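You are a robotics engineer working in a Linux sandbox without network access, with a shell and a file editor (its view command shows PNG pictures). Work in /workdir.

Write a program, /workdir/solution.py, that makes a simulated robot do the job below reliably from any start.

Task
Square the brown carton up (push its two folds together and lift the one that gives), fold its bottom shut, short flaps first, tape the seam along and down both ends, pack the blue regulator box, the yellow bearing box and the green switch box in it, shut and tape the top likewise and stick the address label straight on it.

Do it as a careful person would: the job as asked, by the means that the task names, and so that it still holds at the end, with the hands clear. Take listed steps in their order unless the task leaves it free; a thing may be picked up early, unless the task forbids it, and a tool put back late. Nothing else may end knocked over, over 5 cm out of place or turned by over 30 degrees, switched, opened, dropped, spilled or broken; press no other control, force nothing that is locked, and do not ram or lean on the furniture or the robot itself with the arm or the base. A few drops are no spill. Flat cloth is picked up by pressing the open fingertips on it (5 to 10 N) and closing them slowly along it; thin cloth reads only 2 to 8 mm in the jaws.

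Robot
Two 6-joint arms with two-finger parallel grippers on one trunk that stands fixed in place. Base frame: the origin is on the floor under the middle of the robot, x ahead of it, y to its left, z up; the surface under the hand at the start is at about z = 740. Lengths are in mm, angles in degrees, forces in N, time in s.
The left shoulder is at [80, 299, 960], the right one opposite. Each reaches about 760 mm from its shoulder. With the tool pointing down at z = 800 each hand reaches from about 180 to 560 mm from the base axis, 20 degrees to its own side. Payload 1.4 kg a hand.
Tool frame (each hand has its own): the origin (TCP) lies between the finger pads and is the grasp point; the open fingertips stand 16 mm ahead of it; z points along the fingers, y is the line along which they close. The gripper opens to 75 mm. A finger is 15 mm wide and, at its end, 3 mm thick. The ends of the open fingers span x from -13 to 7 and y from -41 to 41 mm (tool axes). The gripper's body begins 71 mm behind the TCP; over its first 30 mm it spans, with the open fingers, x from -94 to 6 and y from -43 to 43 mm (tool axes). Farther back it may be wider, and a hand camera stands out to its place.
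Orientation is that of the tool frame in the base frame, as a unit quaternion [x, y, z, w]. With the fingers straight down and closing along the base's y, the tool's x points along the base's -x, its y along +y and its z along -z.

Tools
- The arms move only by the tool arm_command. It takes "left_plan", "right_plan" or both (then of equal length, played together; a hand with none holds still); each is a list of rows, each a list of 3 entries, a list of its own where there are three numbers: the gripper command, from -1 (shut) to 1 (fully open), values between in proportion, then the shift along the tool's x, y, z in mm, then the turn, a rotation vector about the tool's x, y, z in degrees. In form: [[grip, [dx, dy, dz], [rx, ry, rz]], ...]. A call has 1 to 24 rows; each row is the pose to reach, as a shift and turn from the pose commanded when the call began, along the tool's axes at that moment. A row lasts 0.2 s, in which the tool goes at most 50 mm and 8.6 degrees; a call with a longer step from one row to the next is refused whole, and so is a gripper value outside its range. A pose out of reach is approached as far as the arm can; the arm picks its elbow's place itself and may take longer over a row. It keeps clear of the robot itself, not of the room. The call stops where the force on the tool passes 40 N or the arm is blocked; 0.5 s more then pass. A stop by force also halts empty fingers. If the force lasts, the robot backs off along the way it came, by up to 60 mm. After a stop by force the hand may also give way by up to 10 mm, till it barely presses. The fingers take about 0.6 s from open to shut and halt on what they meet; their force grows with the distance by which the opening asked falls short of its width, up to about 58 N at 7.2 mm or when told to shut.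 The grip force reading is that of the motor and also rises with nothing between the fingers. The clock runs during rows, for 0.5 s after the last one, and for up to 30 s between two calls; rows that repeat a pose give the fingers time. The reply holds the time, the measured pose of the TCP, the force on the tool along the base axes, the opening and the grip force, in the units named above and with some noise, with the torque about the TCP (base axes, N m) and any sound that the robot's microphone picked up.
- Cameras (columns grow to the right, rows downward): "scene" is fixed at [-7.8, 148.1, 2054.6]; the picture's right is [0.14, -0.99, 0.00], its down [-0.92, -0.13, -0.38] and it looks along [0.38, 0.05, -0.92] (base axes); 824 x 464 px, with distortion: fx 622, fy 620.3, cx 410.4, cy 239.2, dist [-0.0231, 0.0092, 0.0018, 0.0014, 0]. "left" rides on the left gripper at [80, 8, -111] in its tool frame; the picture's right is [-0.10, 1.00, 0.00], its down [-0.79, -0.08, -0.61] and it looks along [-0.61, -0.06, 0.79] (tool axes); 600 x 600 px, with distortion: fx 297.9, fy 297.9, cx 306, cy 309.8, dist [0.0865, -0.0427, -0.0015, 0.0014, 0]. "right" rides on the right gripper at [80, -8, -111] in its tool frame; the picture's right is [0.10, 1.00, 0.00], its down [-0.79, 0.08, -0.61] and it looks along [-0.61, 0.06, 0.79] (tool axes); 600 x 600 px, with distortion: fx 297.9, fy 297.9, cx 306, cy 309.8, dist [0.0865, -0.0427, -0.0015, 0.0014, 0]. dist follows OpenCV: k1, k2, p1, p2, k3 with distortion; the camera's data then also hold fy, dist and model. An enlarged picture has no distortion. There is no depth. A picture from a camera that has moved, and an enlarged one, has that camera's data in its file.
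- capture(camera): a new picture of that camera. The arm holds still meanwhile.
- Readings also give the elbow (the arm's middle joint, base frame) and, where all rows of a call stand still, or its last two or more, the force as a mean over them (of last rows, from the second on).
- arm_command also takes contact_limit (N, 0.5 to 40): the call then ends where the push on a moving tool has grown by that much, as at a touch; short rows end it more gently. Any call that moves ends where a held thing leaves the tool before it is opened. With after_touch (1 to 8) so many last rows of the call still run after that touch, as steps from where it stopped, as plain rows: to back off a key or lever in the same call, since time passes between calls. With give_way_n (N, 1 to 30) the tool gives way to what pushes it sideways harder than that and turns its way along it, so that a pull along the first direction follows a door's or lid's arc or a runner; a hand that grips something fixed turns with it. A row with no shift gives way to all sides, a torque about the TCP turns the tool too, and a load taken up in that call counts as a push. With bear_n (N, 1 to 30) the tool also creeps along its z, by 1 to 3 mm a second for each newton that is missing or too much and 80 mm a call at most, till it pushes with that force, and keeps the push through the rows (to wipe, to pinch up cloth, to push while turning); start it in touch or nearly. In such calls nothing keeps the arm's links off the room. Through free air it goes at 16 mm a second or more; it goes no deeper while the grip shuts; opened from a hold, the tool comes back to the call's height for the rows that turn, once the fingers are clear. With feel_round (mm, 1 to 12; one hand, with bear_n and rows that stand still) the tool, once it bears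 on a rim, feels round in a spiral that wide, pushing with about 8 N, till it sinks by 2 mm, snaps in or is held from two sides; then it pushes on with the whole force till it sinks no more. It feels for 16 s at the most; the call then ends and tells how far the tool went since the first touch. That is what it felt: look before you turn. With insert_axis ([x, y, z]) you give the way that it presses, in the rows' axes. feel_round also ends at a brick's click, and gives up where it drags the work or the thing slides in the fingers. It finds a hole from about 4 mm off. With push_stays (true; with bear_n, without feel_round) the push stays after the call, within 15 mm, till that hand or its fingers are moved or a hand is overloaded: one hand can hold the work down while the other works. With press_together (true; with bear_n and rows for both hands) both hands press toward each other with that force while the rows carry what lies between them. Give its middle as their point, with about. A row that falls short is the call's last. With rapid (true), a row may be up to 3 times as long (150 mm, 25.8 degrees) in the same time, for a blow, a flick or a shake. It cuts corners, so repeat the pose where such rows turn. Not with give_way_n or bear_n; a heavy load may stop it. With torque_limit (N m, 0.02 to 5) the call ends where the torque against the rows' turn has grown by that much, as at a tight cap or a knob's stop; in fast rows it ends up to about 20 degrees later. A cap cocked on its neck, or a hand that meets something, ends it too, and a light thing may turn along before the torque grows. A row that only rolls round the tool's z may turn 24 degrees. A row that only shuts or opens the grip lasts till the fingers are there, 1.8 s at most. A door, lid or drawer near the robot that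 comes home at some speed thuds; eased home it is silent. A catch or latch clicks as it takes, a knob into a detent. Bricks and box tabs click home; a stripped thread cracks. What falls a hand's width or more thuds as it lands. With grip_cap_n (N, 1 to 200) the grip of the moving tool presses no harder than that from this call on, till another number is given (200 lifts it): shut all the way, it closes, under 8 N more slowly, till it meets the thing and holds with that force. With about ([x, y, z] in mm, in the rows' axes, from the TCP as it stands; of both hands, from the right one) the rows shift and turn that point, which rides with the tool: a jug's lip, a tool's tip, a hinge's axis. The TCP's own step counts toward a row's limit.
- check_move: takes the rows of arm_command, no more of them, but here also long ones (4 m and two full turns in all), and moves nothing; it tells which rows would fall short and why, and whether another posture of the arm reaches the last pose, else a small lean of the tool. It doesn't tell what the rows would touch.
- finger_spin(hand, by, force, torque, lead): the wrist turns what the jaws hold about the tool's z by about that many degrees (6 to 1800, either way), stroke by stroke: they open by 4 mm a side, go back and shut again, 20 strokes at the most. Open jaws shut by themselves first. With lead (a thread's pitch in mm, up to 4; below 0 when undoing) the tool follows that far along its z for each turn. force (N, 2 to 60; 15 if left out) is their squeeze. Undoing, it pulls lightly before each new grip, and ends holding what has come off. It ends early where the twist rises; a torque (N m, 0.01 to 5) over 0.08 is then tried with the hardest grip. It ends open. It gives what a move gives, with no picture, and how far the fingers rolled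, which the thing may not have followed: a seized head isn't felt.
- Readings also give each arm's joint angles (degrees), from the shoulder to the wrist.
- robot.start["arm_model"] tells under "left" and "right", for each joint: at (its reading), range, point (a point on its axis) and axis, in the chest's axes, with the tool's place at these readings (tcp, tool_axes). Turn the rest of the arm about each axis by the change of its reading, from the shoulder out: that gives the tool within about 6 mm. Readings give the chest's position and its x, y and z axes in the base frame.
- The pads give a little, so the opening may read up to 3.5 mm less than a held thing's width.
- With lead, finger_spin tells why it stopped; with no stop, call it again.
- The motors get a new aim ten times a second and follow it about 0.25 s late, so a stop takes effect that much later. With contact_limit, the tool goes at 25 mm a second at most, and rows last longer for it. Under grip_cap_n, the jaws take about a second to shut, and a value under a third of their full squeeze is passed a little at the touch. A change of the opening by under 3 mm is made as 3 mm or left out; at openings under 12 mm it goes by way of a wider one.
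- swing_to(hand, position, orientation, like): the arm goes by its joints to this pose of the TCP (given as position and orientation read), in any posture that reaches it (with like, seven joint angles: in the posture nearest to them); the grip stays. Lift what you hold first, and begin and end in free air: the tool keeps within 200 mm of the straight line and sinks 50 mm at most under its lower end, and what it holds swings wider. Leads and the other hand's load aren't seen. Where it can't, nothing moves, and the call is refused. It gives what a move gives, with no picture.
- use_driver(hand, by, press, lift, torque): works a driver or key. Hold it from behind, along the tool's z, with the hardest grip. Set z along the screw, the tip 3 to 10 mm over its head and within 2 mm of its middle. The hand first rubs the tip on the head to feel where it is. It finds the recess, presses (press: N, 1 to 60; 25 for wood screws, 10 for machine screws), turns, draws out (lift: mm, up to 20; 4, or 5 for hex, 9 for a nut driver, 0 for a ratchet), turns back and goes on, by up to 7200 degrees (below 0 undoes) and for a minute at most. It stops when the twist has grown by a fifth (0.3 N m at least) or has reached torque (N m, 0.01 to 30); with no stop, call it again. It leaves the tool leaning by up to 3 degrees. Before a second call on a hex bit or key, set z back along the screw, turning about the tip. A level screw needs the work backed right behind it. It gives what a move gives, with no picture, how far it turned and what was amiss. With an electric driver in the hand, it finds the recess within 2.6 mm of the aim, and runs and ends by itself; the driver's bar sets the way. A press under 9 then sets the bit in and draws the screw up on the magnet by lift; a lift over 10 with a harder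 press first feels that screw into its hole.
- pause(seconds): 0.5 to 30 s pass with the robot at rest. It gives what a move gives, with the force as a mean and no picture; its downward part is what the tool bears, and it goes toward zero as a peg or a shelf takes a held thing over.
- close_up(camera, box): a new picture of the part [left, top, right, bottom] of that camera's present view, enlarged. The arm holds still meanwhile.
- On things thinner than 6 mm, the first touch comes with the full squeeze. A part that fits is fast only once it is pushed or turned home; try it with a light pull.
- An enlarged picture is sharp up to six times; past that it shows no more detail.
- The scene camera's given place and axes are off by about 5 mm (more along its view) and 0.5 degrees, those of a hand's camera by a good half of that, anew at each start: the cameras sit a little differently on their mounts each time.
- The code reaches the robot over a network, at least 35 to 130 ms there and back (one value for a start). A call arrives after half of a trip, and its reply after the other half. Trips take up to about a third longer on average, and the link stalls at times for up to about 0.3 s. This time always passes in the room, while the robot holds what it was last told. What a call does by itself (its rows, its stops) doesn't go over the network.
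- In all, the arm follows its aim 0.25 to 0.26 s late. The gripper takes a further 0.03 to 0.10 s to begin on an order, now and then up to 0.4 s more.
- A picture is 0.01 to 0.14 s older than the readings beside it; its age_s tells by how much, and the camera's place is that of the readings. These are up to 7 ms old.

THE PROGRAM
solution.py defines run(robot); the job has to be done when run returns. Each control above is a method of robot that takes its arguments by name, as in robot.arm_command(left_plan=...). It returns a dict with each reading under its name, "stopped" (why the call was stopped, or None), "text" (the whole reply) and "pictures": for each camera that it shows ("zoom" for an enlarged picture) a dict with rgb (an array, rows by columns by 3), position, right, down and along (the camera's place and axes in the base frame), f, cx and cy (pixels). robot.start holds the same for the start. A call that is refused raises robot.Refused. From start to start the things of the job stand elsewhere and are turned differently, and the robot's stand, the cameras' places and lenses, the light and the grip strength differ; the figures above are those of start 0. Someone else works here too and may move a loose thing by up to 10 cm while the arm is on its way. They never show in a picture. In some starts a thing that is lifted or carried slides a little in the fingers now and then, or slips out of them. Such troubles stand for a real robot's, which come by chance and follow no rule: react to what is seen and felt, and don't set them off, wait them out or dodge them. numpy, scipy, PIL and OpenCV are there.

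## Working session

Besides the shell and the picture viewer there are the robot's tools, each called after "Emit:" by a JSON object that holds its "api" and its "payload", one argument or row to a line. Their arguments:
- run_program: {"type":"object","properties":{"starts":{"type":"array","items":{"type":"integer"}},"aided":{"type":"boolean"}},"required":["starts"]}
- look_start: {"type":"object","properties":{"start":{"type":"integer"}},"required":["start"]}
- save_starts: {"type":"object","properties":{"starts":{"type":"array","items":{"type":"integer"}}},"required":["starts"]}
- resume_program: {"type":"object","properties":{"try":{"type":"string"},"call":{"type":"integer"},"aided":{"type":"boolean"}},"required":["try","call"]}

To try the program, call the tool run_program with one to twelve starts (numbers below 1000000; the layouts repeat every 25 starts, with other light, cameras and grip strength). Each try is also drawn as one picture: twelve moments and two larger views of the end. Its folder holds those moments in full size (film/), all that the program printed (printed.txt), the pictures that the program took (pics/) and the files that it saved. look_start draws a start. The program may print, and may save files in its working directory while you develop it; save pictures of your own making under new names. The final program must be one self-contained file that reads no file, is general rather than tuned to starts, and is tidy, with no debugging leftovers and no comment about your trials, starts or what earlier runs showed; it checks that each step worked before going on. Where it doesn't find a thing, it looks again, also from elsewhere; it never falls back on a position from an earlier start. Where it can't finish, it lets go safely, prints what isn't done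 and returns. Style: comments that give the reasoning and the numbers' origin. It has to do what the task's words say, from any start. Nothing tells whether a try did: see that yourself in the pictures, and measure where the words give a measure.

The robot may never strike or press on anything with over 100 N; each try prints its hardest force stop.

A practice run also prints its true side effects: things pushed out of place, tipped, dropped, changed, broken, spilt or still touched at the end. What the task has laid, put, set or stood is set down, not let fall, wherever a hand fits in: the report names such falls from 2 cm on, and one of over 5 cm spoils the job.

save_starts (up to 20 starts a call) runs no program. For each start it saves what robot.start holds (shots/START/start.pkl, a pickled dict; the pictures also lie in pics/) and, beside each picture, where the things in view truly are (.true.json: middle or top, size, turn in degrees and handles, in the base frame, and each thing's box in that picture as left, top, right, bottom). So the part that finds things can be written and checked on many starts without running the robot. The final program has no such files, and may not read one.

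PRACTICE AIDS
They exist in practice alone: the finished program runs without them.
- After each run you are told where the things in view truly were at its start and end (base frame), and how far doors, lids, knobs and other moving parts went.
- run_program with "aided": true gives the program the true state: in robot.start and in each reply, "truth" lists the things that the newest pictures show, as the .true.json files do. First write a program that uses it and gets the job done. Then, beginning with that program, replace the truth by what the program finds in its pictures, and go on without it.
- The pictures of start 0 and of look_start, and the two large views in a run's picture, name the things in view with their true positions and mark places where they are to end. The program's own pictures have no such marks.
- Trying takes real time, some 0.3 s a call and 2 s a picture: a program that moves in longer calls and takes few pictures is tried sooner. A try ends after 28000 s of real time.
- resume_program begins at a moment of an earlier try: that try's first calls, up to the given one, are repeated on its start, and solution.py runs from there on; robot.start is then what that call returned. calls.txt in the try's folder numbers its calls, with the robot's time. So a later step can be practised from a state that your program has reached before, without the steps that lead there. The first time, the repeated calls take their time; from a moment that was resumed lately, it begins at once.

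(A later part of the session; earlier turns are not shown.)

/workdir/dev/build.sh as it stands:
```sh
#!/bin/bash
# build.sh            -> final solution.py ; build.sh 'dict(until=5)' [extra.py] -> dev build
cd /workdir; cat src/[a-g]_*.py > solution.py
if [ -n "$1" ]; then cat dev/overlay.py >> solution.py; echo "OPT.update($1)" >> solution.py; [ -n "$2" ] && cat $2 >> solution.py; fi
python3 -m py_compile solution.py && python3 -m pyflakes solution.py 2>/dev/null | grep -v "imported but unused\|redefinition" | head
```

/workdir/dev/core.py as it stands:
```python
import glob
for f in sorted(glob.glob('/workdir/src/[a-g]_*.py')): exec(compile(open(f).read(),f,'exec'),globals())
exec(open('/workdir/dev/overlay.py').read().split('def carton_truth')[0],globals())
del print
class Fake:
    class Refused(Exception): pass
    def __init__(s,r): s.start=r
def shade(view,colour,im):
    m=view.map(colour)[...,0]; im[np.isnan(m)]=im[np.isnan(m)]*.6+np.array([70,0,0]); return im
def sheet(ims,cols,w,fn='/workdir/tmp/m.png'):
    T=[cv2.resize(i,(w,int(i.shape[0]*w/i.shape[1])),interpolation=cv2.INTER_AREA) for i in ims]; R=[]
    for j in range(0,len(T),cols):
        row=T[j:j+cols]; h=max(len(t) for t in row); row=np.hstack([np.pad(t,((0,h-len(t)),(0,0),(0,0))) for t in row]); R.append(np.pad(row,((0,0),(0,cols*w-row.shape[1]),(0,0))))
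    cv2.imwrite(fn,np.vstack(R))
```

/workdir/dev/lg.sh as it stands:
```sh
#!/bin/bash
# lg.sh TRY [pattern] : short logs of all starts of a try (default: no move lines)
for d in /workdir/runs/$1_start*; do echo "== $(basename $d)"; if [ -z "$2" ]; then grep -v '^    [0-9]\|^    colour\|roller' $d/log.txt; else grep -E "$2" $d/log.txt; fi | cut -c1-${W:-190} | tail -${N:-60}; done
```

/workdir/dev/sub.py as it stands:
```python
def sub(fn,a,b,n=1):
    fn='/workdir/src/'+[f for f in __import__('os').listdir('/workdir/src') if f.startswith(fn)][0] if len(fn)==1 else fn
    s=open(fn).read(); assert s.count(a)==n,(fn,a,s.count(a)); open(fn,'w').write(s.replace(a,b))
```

```bash
cd /workdir; W=150 dev/lg.sh 069 | sed -n 1,75p; grep -h "open_up\|END" runs/069_start22/log.txt | cut -c1-170; grep -c "open_up:" runs/069*/log.txt; grep END runs/069*/log.txt
```

```text
== 069_start0
STEP 1 t=1 [0] find_carton  #0
  see 8 FlatCarton#0 slr s=0.97 [454.8 165.6  -0.6] (0.8s) TRUE mid[455.  90. 747.] in[410.0, 175.0, 828.0] 0 bw=178 lw=2 rw=2
STEP 9 t=13 [1] calibrate  #0
  see 12 FlatCarton#0 slr s=0.97 [455.2 165.5  -0.6] (0.5s) TRUE mid[455.  90. 747.] front[455.0, 175.0, 742.0] tilt0 yaw-90 in[410.0, 175.0, 828.0] 0
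  see 35 FlatCarton#0 slr s=0.97 [455.2 165.6  -0.6] (0.7s) TRUE mid[455.  90. 747.] front[455.0, 175.0, 742.0] tilt0 yaw-90 in[410.0, 175.0, 828.0] 0
  calibrated s=0.94 [456.1 164.6  -1.4] [-4.9 -2.   8.  -0.2  0.2 -0.7] [ 3.  -0.2  0.9 -0.2  0.2  0.2  1.7 -1.   1.3 -2.4  0.4  0.3] [-0.1  0.3  6.  
STEP 36 t=55 [2] find_tools  #0
  see 39 Label#0 slr s=0.84 [684.  -73.8  -1. ] (0.3s) TRUE [690.0, -60.0, 815.0] yaw-90 tilt0
  see 42 Gun#0 slr s=0.85 [ 491.4 -254.3    9.2] (0.7s) TRUE [499.0, -246.0, 769.0] yaw10 tilt0
STEP 43 t=58 [3] move_gun  #0
  see 46 Gun#0 slr s=0.84 [ 490.4 -255.5    9. ] (0.3s) TRUE [499.0, -246.0, 769.0] yaw10 tilt0
  see 50 Gun#0 slr s=0.86 [ 488.9 -255.     8.7] (0.3s) TRUE [499.0, -246.0, 769.0] yaw10 tilt0
STEP 59 t=79 [3] move_gun  #1
  see 61 Gun#0 sr s=0.81 [ 432.8 -473.6  -89.9] (0.2s) TRUE [450.0, -465.0, 769.0] yaw-88 tilt0
STEP 62 t=81 [4] drag_flat  #0
  see 67 FlatCarton#0 slr s=0.96 [454.9 165.6  -1.4] (0.3s) TRUE mid[455.  90. 747.] front[455.0, 175.0, 742.0] tilt0 yaw-90 in[410.0, 175.0, 828.0] 0
  see 72 FlatCarton#0 slr s=0.74 [456.5 164.8  -1.5] (0.5s) TRUE mid[455.  90. 747.] front[455.0, 175.0, 742.0] tilt0 yaw-90 in[410.0, 175.0, 828.0] 0
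STEP 76 t=107 [4] drag_flat  #1
  see 81 FlatCarton#0 slr s=0.96 [442.1  50.7   0.5] (0.3s) TRUE mid[446. -25. 747.] front[443.0, 60.0, 742.0] tilt0 yaw-88 in[399.0, 59.0, 828.0] 2 b
STEP 82 t=115 [5] calibrate  #0
  see 105 FlatCarton#0 slr s=0.95 [441.9  51.1   0.4] (0.3s) TRUE mid[446. -25. 747.] front[443.0, 60.0, 742.0] tilt0 yaw-88 in[399.0, 59.0, 828.0] 2 
  calibrated s=0.96 [441.8  50.3   0.4] [-4.6 -0.2 10.2 -0.2  0.2 -0.8] [ 2.9 -0.3  1.1 -0.2  0.2  0.2  1.7 -1.1  1.4 -2.5  0.4  0.3] [-0.1  0.3  6.7 
STEP 106 t=155 [6] open_up  #0
  see 109 FlatCarton#0 sl s=0.95 [441.1  51.7   0.5] (0.2s) TRUE mid[446. -25. 747.] front[443.0, 60.0, 742.0] tilt0 yaw-88 in[399.0, 59.0, 828.0] 2 b
STEP 124 t=188 [6] open_up  #1
  see 128 Carton(lying)#0 slr s=0.94 [439.4  56.7   0.3  42.1   2.3  -0.1  -0.2   0.2] (0.6s) TRUE mid[442.    4.5 800. ] front[440.0, 68.0, 742.0] ti
STEP 129 t=196 [7] square_up  #0
  see 134 Carton(lying)#0 slr s=0.85 [440.1  58.    0.4  42.6   4.4  -1.1   0.1   2. ] (0.3s) TRUE mid[442.    4.5 800. ] front[440.0, 68.0, 742.0] ti
STEP 143 t=235 [7] square_up  #1
  see 148 Carton(lying)#0 slr s=0.94 [438.1  69.8   0.2  92.    1.1  -2.2   1.1  -0.9] (0.6s) TRUE mid[438.   81.  828.5] front[438.0, 76.0, 742.0] ti
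STEP 149 t=244 [8] END
== 069_start12
STEP 1 t=1 [0] find_carton  #0
  see 8 FlatCarton#0 slr s=0.96 [485.2 310.9 -27. ] (0.8s) TRUE mid[452.5 240.5 747. ] front[491.0, 316.0, 742.0] tilt0 yaw-117 in[451.0, 337.0, 828.0
STEP 9 t=13 [1] calibrate  #0
  see 12 FlatCarton#0 slr s=0.92 [483.8 311.8 -27. ] (0.5s) TRUE mid[452.5 240.5 747. ] front[491.0, 316.0, 742.0] tilt0 yaw-117 in[451.0, 337.0, 828.
  see 35 FlatCarton#0 slr s=0.92 [483.5 312.4 -27. ] (0.4s) TRUE mid[452.5 240.5 747. ] front[491.0, 316.0, 742.0] tilt0 yaw-117 in[451.0, 337.0, 828.
  calibrated s=0.93 [476.2 310.5 -26.9] [-2.2 -3.4 -4.9 -0.   0.7 -0. ] [-2.7  1.  -5.8  0.1  0.1  0.1  0.7  0.   0.5  2.4  1.  -0.7] [-0.1 -1.3 -1.6 
STEP 36 t=55 [2] find_tools  #0
  see 39 Label#0 slr s=0.81 [707.7 -24.7  -2.5] (0.3s) TRUE [725.0, -22.0, 815.0] yaw-92 tilt0
  see 42 Gun#0 slr s=0.30 [ 519.5 -185.    81.4] (0.8s) TRUE [499.0, -168.0, 769.0] yaw21 tilt0
  see 46 Gun#0 slr s=0.63 [ 482.9 -170.1   23.2] (0.9s) TRUE [499.0, -168.0, 769.0] yaw21 tilt0
STEP 47 t=64 [3] move_gun  #0
  see 50 Gun#0 slr s=0.61 [ 483.2 -170.8   23.1] (0.6s) TRUE [499.0, -168.0, 769.0] yaw21 tilt0
  see 54 Gun#0 slr s=0.68 [ 484.6 -169.7   21.4] (0.6s) TRUE [499.0, -168.0, 769.0] yaw21 tilt0
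STEP 63 t=86 [3] move_gun  #1
  see 65 Gun#0 sr s=0.90 [ 426.9 -475.3  -89.4] (0.2s) TRUE [440.0, -474.0, 769.0] yaw-90 tilt0
STEP 66 t=88 [4] drag_flat  #0
  see 71 FlatCarton#0 slr s=0.91 [476.  311.2 -27. ] (0.3s) TRUE mid[452.5 240.5 747. ] front[491.0, 316.0, 742.0] tilt0 yaw-117 in[451.0, 337.0, 828.
  see 76 FlatCarton#0 slr s=0.69 [477.2 312.1 -27.2] (0.5s) TRUE mid[452.5 240.5 747. ] front[491.0, 316.0, 742.0] tilt0 yaw-117 in[451.0, 337.0, 828.
STEP 81 t=120 [4] drag_flat  #1
  see 86 FlatCarton#0 slr s=0.96 [433.4  62.2  -0.6] (0.3s) TRUE mid[446. -20. 747.] front[447.0, 65.0, 742.0] tilt0 yaw-90 in[402.0, 66.0, 828.0] 0 b
STEP 87 t=129 [5] calibrate  #0
  see 110 FlatCarton#0 slr s=0.96 [433.4  62.4  -0.7] (0.3s) TRUE mid[446. -20. 747.] front[447.0, 65.0, 742.0] tilt0 yaw-90 in[402.0, 66.0, 828.0] 0 
  calibrated s=0.95 [434.1  66.8  -0.3] [-3.6 -4.  -5.8  0.1  0.7  0.3] [-2.9  0.7 -4.7  0.1  0.1  0.2  0.2 -0.4  1.   2.3  1.2 -0.8] [ 0.2 -1.2 -0.8 
STEP 111 t=169 [6] open_up  #0
  see 114 FlatCarton#0 sl s=0.87 [432.2  65.8  -0.3] (0.2s) TRUE mid[446. -20. 747.] front[447.0, 65.0, 742.0] tilt0 yaw-90 in[402.0, 66.0, 828.0] 0 b
STEP 129 t=203 [6] open_up  #1
  see 133 Carton(lying)#0 slr s=0.91 [432.2  73.   -0.7  41.3   0.3  -1.   -1.8   1.8] (0.6s) TRUE mid[444.   11.5 799. ] front[445.0, 76.0, 742.0] ti
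STEP 134 t=210 [7] square_up  #0
  see 139 Carton(lying)#0 slr s=0.91 [432.1  74.9  -0.4  42.2   0.8  -1.1  -2.1   2.3] (0.3s) TRUE mid[444.   11.5 799. ] front[445.0, 76.0, 742.0] ti
STEP 148 t=250 [7] square_up  #1
  see 153 Carton(lying)#1 slr s=0.91 [433.7  80.3  -0.6  91.6   1.6  -0.4   2.4   1.1] (0.6s) TRUE mid[446.   81.5 828.5] front[446.0, 78.0, 742.0] ti
STEP 154 t=260 [8] END
== 069_start22
STEP 1 t=1 [0] find_carton  #0
  see 8 FlatCarton#0 slr s=0.92 [518.5 128.2  12.1] (0.8s) TRUE front[515.0, 141.0, 742.0] tilt0 yaw-77 in[471.0, 132.0, 828.0] 13 lw=2
STEP 9 t=13 [1] calibrate  #0
  see 12 FlatCarton#0 slr s=0.91 [518.2 128.4  12.1] (0.5s) TRUE front[515.0, 141.0, 742.0] tilt0 yaw-77 in[471.0, 132.0, 828.0] 13 lw=2
  see 35 FlatCarton#0 slr s=0.91 [518.4 128.   12.1] (0.5s) TRUE in[471.0, 132.0, 828.0] 13 lw=2
  calibrated s=0.88 [527.5 131.1  11.6] [ 6.3  0.7 -0.5  0.1 -0.5 -0.6] [ 0.7 -0.4 -0.7  0.1  0.  -0.   0.6 -0.9  0.8 -4.4 -1.3  1.1] [ 1.1 -5.   9.3 
STEP 36 t=56 [2] find_tools  #0
  see 39 Label#0 slr s=0.80 [770.6 -70.7  -3.2] (0.3s) TRUE [765.0, -57.0, 815.0] yaw-93 tilt0
  see 42 Gun#0 slr s=0.89 [ 540.3 -222.8   -5.8] (0.7s) TRUE [536.0, -214.0, 769.0] yaw-6 tilt0
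STEP 107 t=160 [6] open_up  #0
    108 open_up:1281 l tip[440 178 813] e[-1  0  3] r[-0 -0  0] F[-5  0  1] o0.0 | r tip[ 460 -262  815] e[-1 -1  3] r[ 0 -0  0] F[-6 -2  1] o0.0
    111 open_up:1284 l tip[445 178 764] e[3 1 5] r[-0 -1  0] F[1 0 3] o0.0 | r tip[ 464 -262  765] e[ 2 -1  5] r[ 0 -0  0] F[-1  0  2] o0.0
    112 open_up:1285 l tip[444 177 743] e[ 2 -0 18] r[-2 -0  1] F[-4  2  8] o0.0 | r tip[ 465 -262  742] e[ 3 -0  6] r[ 0 -0  0] F[ 0 -1  3] o0.0
    113 open_up:1286 r tip[ 461 -235  742] e[ 1 -8  2] r[-1 -0 -0] F[-5 -2  2] o0.0
    114 open_up:1287 l tip[443 177 742] e[ 9  2 17] r[-3 -0  2] F[0 6 6] o0.0 | r tip[ 453 -232  772] e[ -5 -22 -11] r[-5  1 -1] F[-1 -3 -3] o0.0
    115 open_up:1289 l tip[443 177 742] e[ 9  4 17] r[-3 -0  2] F[1 6 7] o0.0 | r tip[ 453 -226  812] e[ -3 -26 -10] r[-5  1 -1] F[-2 -5 -2] o0.0
    122 open_up:1293 l tip[444 179 743] e[10  1 21] r[-2 -1  2] F[-2  1  8] o0.0 | r tip[446  -9 886] e[  0 -10   3] r[-1  0 -0] F[-8 -9 -3] o0.0
    123 open_up:1294 r tip[ 458 -242  884] e[-2  2 -8] r[0 1 0] F[-1  0 -2] o0.0
    124 open_up:1295 l tip[436 234 865] e[-2 -3 -5] r[-1  1  0] F[ 0 -1 -2] o0.0
STEP 125 t=194 [6] open_up  #1
STEP 149 t=249 [8] END
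runs/069_start0/log.txt:9
runs/069_start12/log.txt:9
runs/069_start22/log.txt:9
runs/069_start6/log.txt:9
runs/069_start0/log.txt:STEP 149 t=244 [8] END
runs/069_start12/log.txt:STEP 154 t=260 [8] END
runs/069_start22/log.txt:STEP 149 t=249 [8] END
runs/069_start6/log.txt:STEP 163 t=268 [8] END
```

```bash
cd /workdir && W=170 dev/lg.sh 069 'genexpr'; W=150 dev/lg.sh 069 '!!|##|margin'; dev/build.sh 'dict(until=16,strict=1)'
```

```text
== 069_start0
    115 <genexpr>:1290 l tip[443 176 743] e[11 13 13] r[-1 -1  2] F[0 6 5] o0.0 | r tip[ 438 -222  815] e[ -1 -41  -8] r[-9  1 -3] F[-1 -7 -0] o0.0
    116 <genexpr>:1290 l tip[443 175 743] e[12 22  8] r[ 2 -1  2] F[-1 10  6] o0.0 | r tip[ 439 -220  815] e[  3 -59 -10] r[-12   0  -5] F[  0 -11  -0] o0.0
    117 <genexpr>:1290 l tip[442 175 743] e[13 30  4] r[ 4 -2  2] F[ 1 13  6] o0.0 | r tip[ 439 -218  816] e[  8 -76 -12] r[-16  -1  -6] F[  1 -14   1] o0.0
    118 <genexpr>:1290 l tip[442 174 743] e[15 39 -1] r[ 5 -2  3] F[ 0 16  6] o0.0 | r tip[ 438 -216  816] e[ 12 -93 -15] r[-19  -1  -8] F[  3 -17   1] o0.0
    119 <genexpr>:1290 l tip[443 174 743] e[17 47 -6] r[ 8 -3  3] F[-2 18  6] o0.0 | r tip[ 439 -215  816] e[  18 -109  -19] r[-23  -2 -10] F[  3 -20   2] o0.0
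    120 <genexpr>:1290 l tip[444 173 744] e[ 20  54 -11] r[ 9 -4  3] F[ 2 20  7] o0.0 | r tip[ 441 -194  832] e[  27 -107   -9] r[-22  -4 -11] F[ -3 -24  10] o0.0
== 069_start12
    120 <genexpr>:1290 l tip[437 192 742] e[11 13 12] r[-0 -1  2] F[1 7 4] o0.0 | r tip[ 429 -206  814] e[ -4 -42 -11] r[-9  1 -3] F[ 3 -7 -1] o0.0
    121 <genexpr>:1290 l tip[435 191 742] e[12 21  8] r[ 2 -2  2] F[ 5 11  3] o0.0 | r tip[ 429 -204  815] e[ -1 -60 -14] r[-12   1  -5] F[  0 -12  -2] o0.0
    122 <genexpr>:1290 l tip[435 191 742] e[13 31  3] r[ 4 -2  2] F[-4 12  7] o0.0 | r tip[ 429 -202  816] e[  2 -76 -17] r[-16   1  -7] F[ -1 -14   0] o0.0
    123 <genexpr>:1290 l tip[436 191 743] e[18 39 -2] r[ 6 -3  3] F[ 1 15  4] o0.0 | r tip[ 429 -200  816] e[  5 -93 -21] r[-20   0  -8] F[  2 -17   1] o0.0
    124 <genexpr>:1290 l tip[438 191 743] e[22 48 -6] r[ 8 -4  3] F[ 3 19  5] o0.0 | r tip[ 429 -197  816] e[  10 -108  -26] r[-23  -0 -10] F[ -2 -22   3] o0.0
    125 <genexpr>:1290 l tip[438 191 743] e[ 24  56 -11] r[10 -5  4] F[-2 20  5] o0.0 | r tip[ 428 -182  823] e[  14 -112  -26] r[-24  -1 -11] F[ -2 -23   6] o0.0
== 069_start22
    116 <genexpr>:1290 l tip[443 177 743] e[10 13 13] r[-1 -1  2] F[3 8 5] o0.0 | r tip[ 452 -224  813] e[  0 -44 -10] r[-9  0 -3] F[ 2 -8  0] o0.0
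    117 <genexpr>:1290 l tip[443 176 743] e[10 22  8] r[ 1 -1  2] F[-1 10  8] o0.0 | r tip[ 452 -223  814] e[  4 -62 -11] r[-13  -0  -4] F[  4 -11   1] o0.0
    118 <genexpr>:1290 l tip[443 176 743] e[12 30  4] r[ 3 -1  3] F[-1 14  6] o0.0 | r tip[ 451 -222  814] e[  9 -79 -13] r[-16  -1  -5] F[  5 -14   2] o0.0
    119 <genexpr>:1290 l tip[444 176 743] e[14 39 -1] r[ 5 -2  3] F[-3 16  9] o0.0 | r tip[ 449 -219  813] e[ 13 -95 -17] r[-20  -2  -7] F[  4 -18   1] o0.0
    120 <genexpr>:1290 l tip[445 176 744] e[17 48 -6] r[ 7 -3  3] F[ 2 19  6] o0.0 | r tip[ 447 -218  813] e[  18 -111  -22] r[-24  -3  -8] F[  0 -22   3] o0.0
    121 <genexpr>:1290 l tip[445 175 744] e[ 18  55 -10] r[ 9 -3  3] F[-3 21  6] o0.0 | r tip[ 445 -206  816] e[  24 -117  -23] r[-26  -4  -9] F[  0 -24   7] o0.0
== 069_start6
    129 <genexpr>:1290 l tip[433 176 742] e[ 9 12 12] r[-0 -0  2] F[0 8 6] o0.0 | r tip[ 439 -223  814] e[ -2 -42  -9] r[-9  0 -3] F[ 0 -7 -1] o0.0
    130 <genexpr>:1290 l tip[432 175 742] e[10 20  7] r[ 1 -1  2] F[-2  8  6] o0.0 | r tip[ 440 -221  817] e[  3 -59  -7] r[-13  -0  -4] F[ -4 -14   1] o0.0
    131 <genexpr>:1290 l tip[433 175 743] e[12 29  3] r[ 4 -1  2] F[ 2 13  6] o0.0 | r tip[ 440 -219  817] e[  7 -76  -9] r[-16  -1  -5] F[  1 -16   2] o0.0
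    132 <genexpr>:1290 l tip[434 176 743] e[15 38 -2] r[ 6 -2  3] F[ 0 17  7] o0.0 | r tip[ 438 -217  817] e[ 10 -92 -13] r[-20  -2  -7] F[  2 -19   1] o0.0
    133 <genexpr>:1290 l tip[434 177 743] e[17 47 -7] r[ 8 -3  3] F[-2 18  7] o0.0 | r tip[ 436 -214  816] e[  14 -107  -17] r[-24  -2  -8] F[  4 -19   3] o0.0
    134 <genexpr>:1290 l tip[437 175 744] e[ 22  54 -12] r[10 -4  4] F[ 3 20  6] o0.0 | r tip[ 434 -198  824] e[  18 -109  -14] r[-24  -3  -8] F[ -2 -24   9] o0.0
== 069_start0
== 069_start12
== 069_start22
== 069_start6
```

Emit:
{"api": "resume_program", "payload": {
  "try": "069_start0",
  "call": 149,
  "aided": true
}}

```text
start 0: the program ran to its end; ended at 648 s after 237 calls; force stops 0; side effects: carton back bottom is still touched; carton front bottom is still touched; tape gun is still touched; picture: runs/070_start0/film.png
truly, at the start (base frame, mm): blue regulator box middle [582.0, 418.0, 760.0], turned 102.0 degrees; brown carton inside top [410.0, 175.0, 828.0], turned -90.0 degrees; yellow bearing box middle [358.0, 490.0, 755.0], turned -133.0 degrees; green switch box middle [677.0, 339.0, 757.0], turned 87.0 degrees; address label middle [690.0, -60.0, 815.0], turned -90.0 degrees; brown carton back bottom flap middle [361.0, 5.0, 752.0], turned to 0.0 degrees (shut 90.0, open 0.0); brown carton back wall middle [455.0, 5.0, 752.0], turned to 178.0 degrees (shut 90.0, open 0.0); brown carton left bottom flap middle [365.0, 210.0, 749.0], turned to 0.0 degrees (shut 90.0, open 0.0); brown carton front bottom flap middle [361.0, 175.0, 742.0], turned to 0.0 degrees (shut 90.0, open 0.0); brown carton left wall middle [455.0, 210.0, 749.0], turned to 2.0 degrees (shut 90.0, open 0.0); brown carton back top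 flap middle [549.0, 5.0, 752.0], turned to 0.0 degrees (shut 90.0, open 0.0); red tape gun middle [499.0, -246.0, 769.0], turned 10.0 degrees; brown carton left top flap middle [545.0, 210.0, 749.0], turned to 0.0 degrees (shut 90.0, open 0.0); brown carton front top flap middle [549.0, 175.0, 742.0], turned to 0.0 degrees (shut 90.0, open 0.0)
truly, at the end (base frame, mm): brown carton middle [493.0, 11.0, 897.0], turned 109.0 degrees; blue regulator box middle [582.0, 418.0, 760.0], turned 102.0 degrees; brown carton inside top [408.0, -10.0, 940.0], turned 109.0 degrees; yellow bearing box middle [358.0, 490.0, 755.0], turned -133.0 degrees; green switch box middle [677.0, 339.0, 757.0], turned 87.0 degrees; address label middle [690.0, -60.0, 815.0], turned -90.0 degrees; brown carton right bottom flap middle [383.0, 63.0, 925.0], turned to 92.2 degrees (shut 90.0, open 0.0); red tape gun middle [439.0, -163.0, 1049.0], turned -104.0 degrees; brown carton right wall middle [371.0, 94.0, 873.0], turned to 90.0 degrees (shut 90.0, open 0.0); brown carton back bottom flap middle [367.0, -24.0, 946.0], turned to 90.4 degrees (shut 90.0, open 0.0); brown carton front bottom flap middle [449.0, 6.0, 946.0], turned to 90.4 degrees (shut 90.0, open 0.0); brown carton left bottom flap middle [434.0, -83.0, 956.0], turned to 92.2 degrees (shut 90.0, open 0.0); brown carton back wall middle [329.0, -47.0, 896.0], turned to 90.0 degrees (shut 90.0, open 0.0); brown carton left wall middle [450.0, -131.0, 920.0], turned to 90.0 degrees (shut 90.0, open 0.0); brown carton right top flap middle [377.0, 78.0, 784.0], turned to -0.1 degrees (shut 90.0, open 0.0); brown carton back top flap middle [337.0, -64.0, 805.0], turned to 3.0 degrees (shut 90.0, open 0.0)
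truly, parts that move: brown carton back bottom flap turns from 90 (shut) to 0 (open) degrees: 0 at the start, -13.1 to 90.4 on the way, 90.4 at the end; brown carton back wall turns from 90 (shut) to 0 (open) degrees: 178 at the start, 45 to 178 on the way, 90 at the end; brown carton left bottom flap turns from 90 (shut) to 0 (open) degrees: 0 at the start, 0 to 153.3 on the way, 92.2 at the end; brown carton front bottom flap turns from 90 (shut) to 0 (open) degrees: 0 at the start, 0 to 90.4 on the way, 90.4 at the end; brown carton left wall turns from 90 (shut) to 0 (open) degrees: 2 at the start, 2 to 135 on the way, 90 at the end; brown carton back top flap turns from 90 (shut) to 0 (open) degrees: 0 at the start, -0.7 to 3 on the way, 3 at the end; brown carton left top flap turns from 90 (shut) to 0 (open) degrees: 0 at the start, 0 to 0 on the way, 0 at the end; brown carton front top flap turns from 90 (shut) to 0 (open) degrees: 0 at the start, -0.6 to 8.6 on the way, -0.6 at the end
tape: the gun did not get over the edge
```

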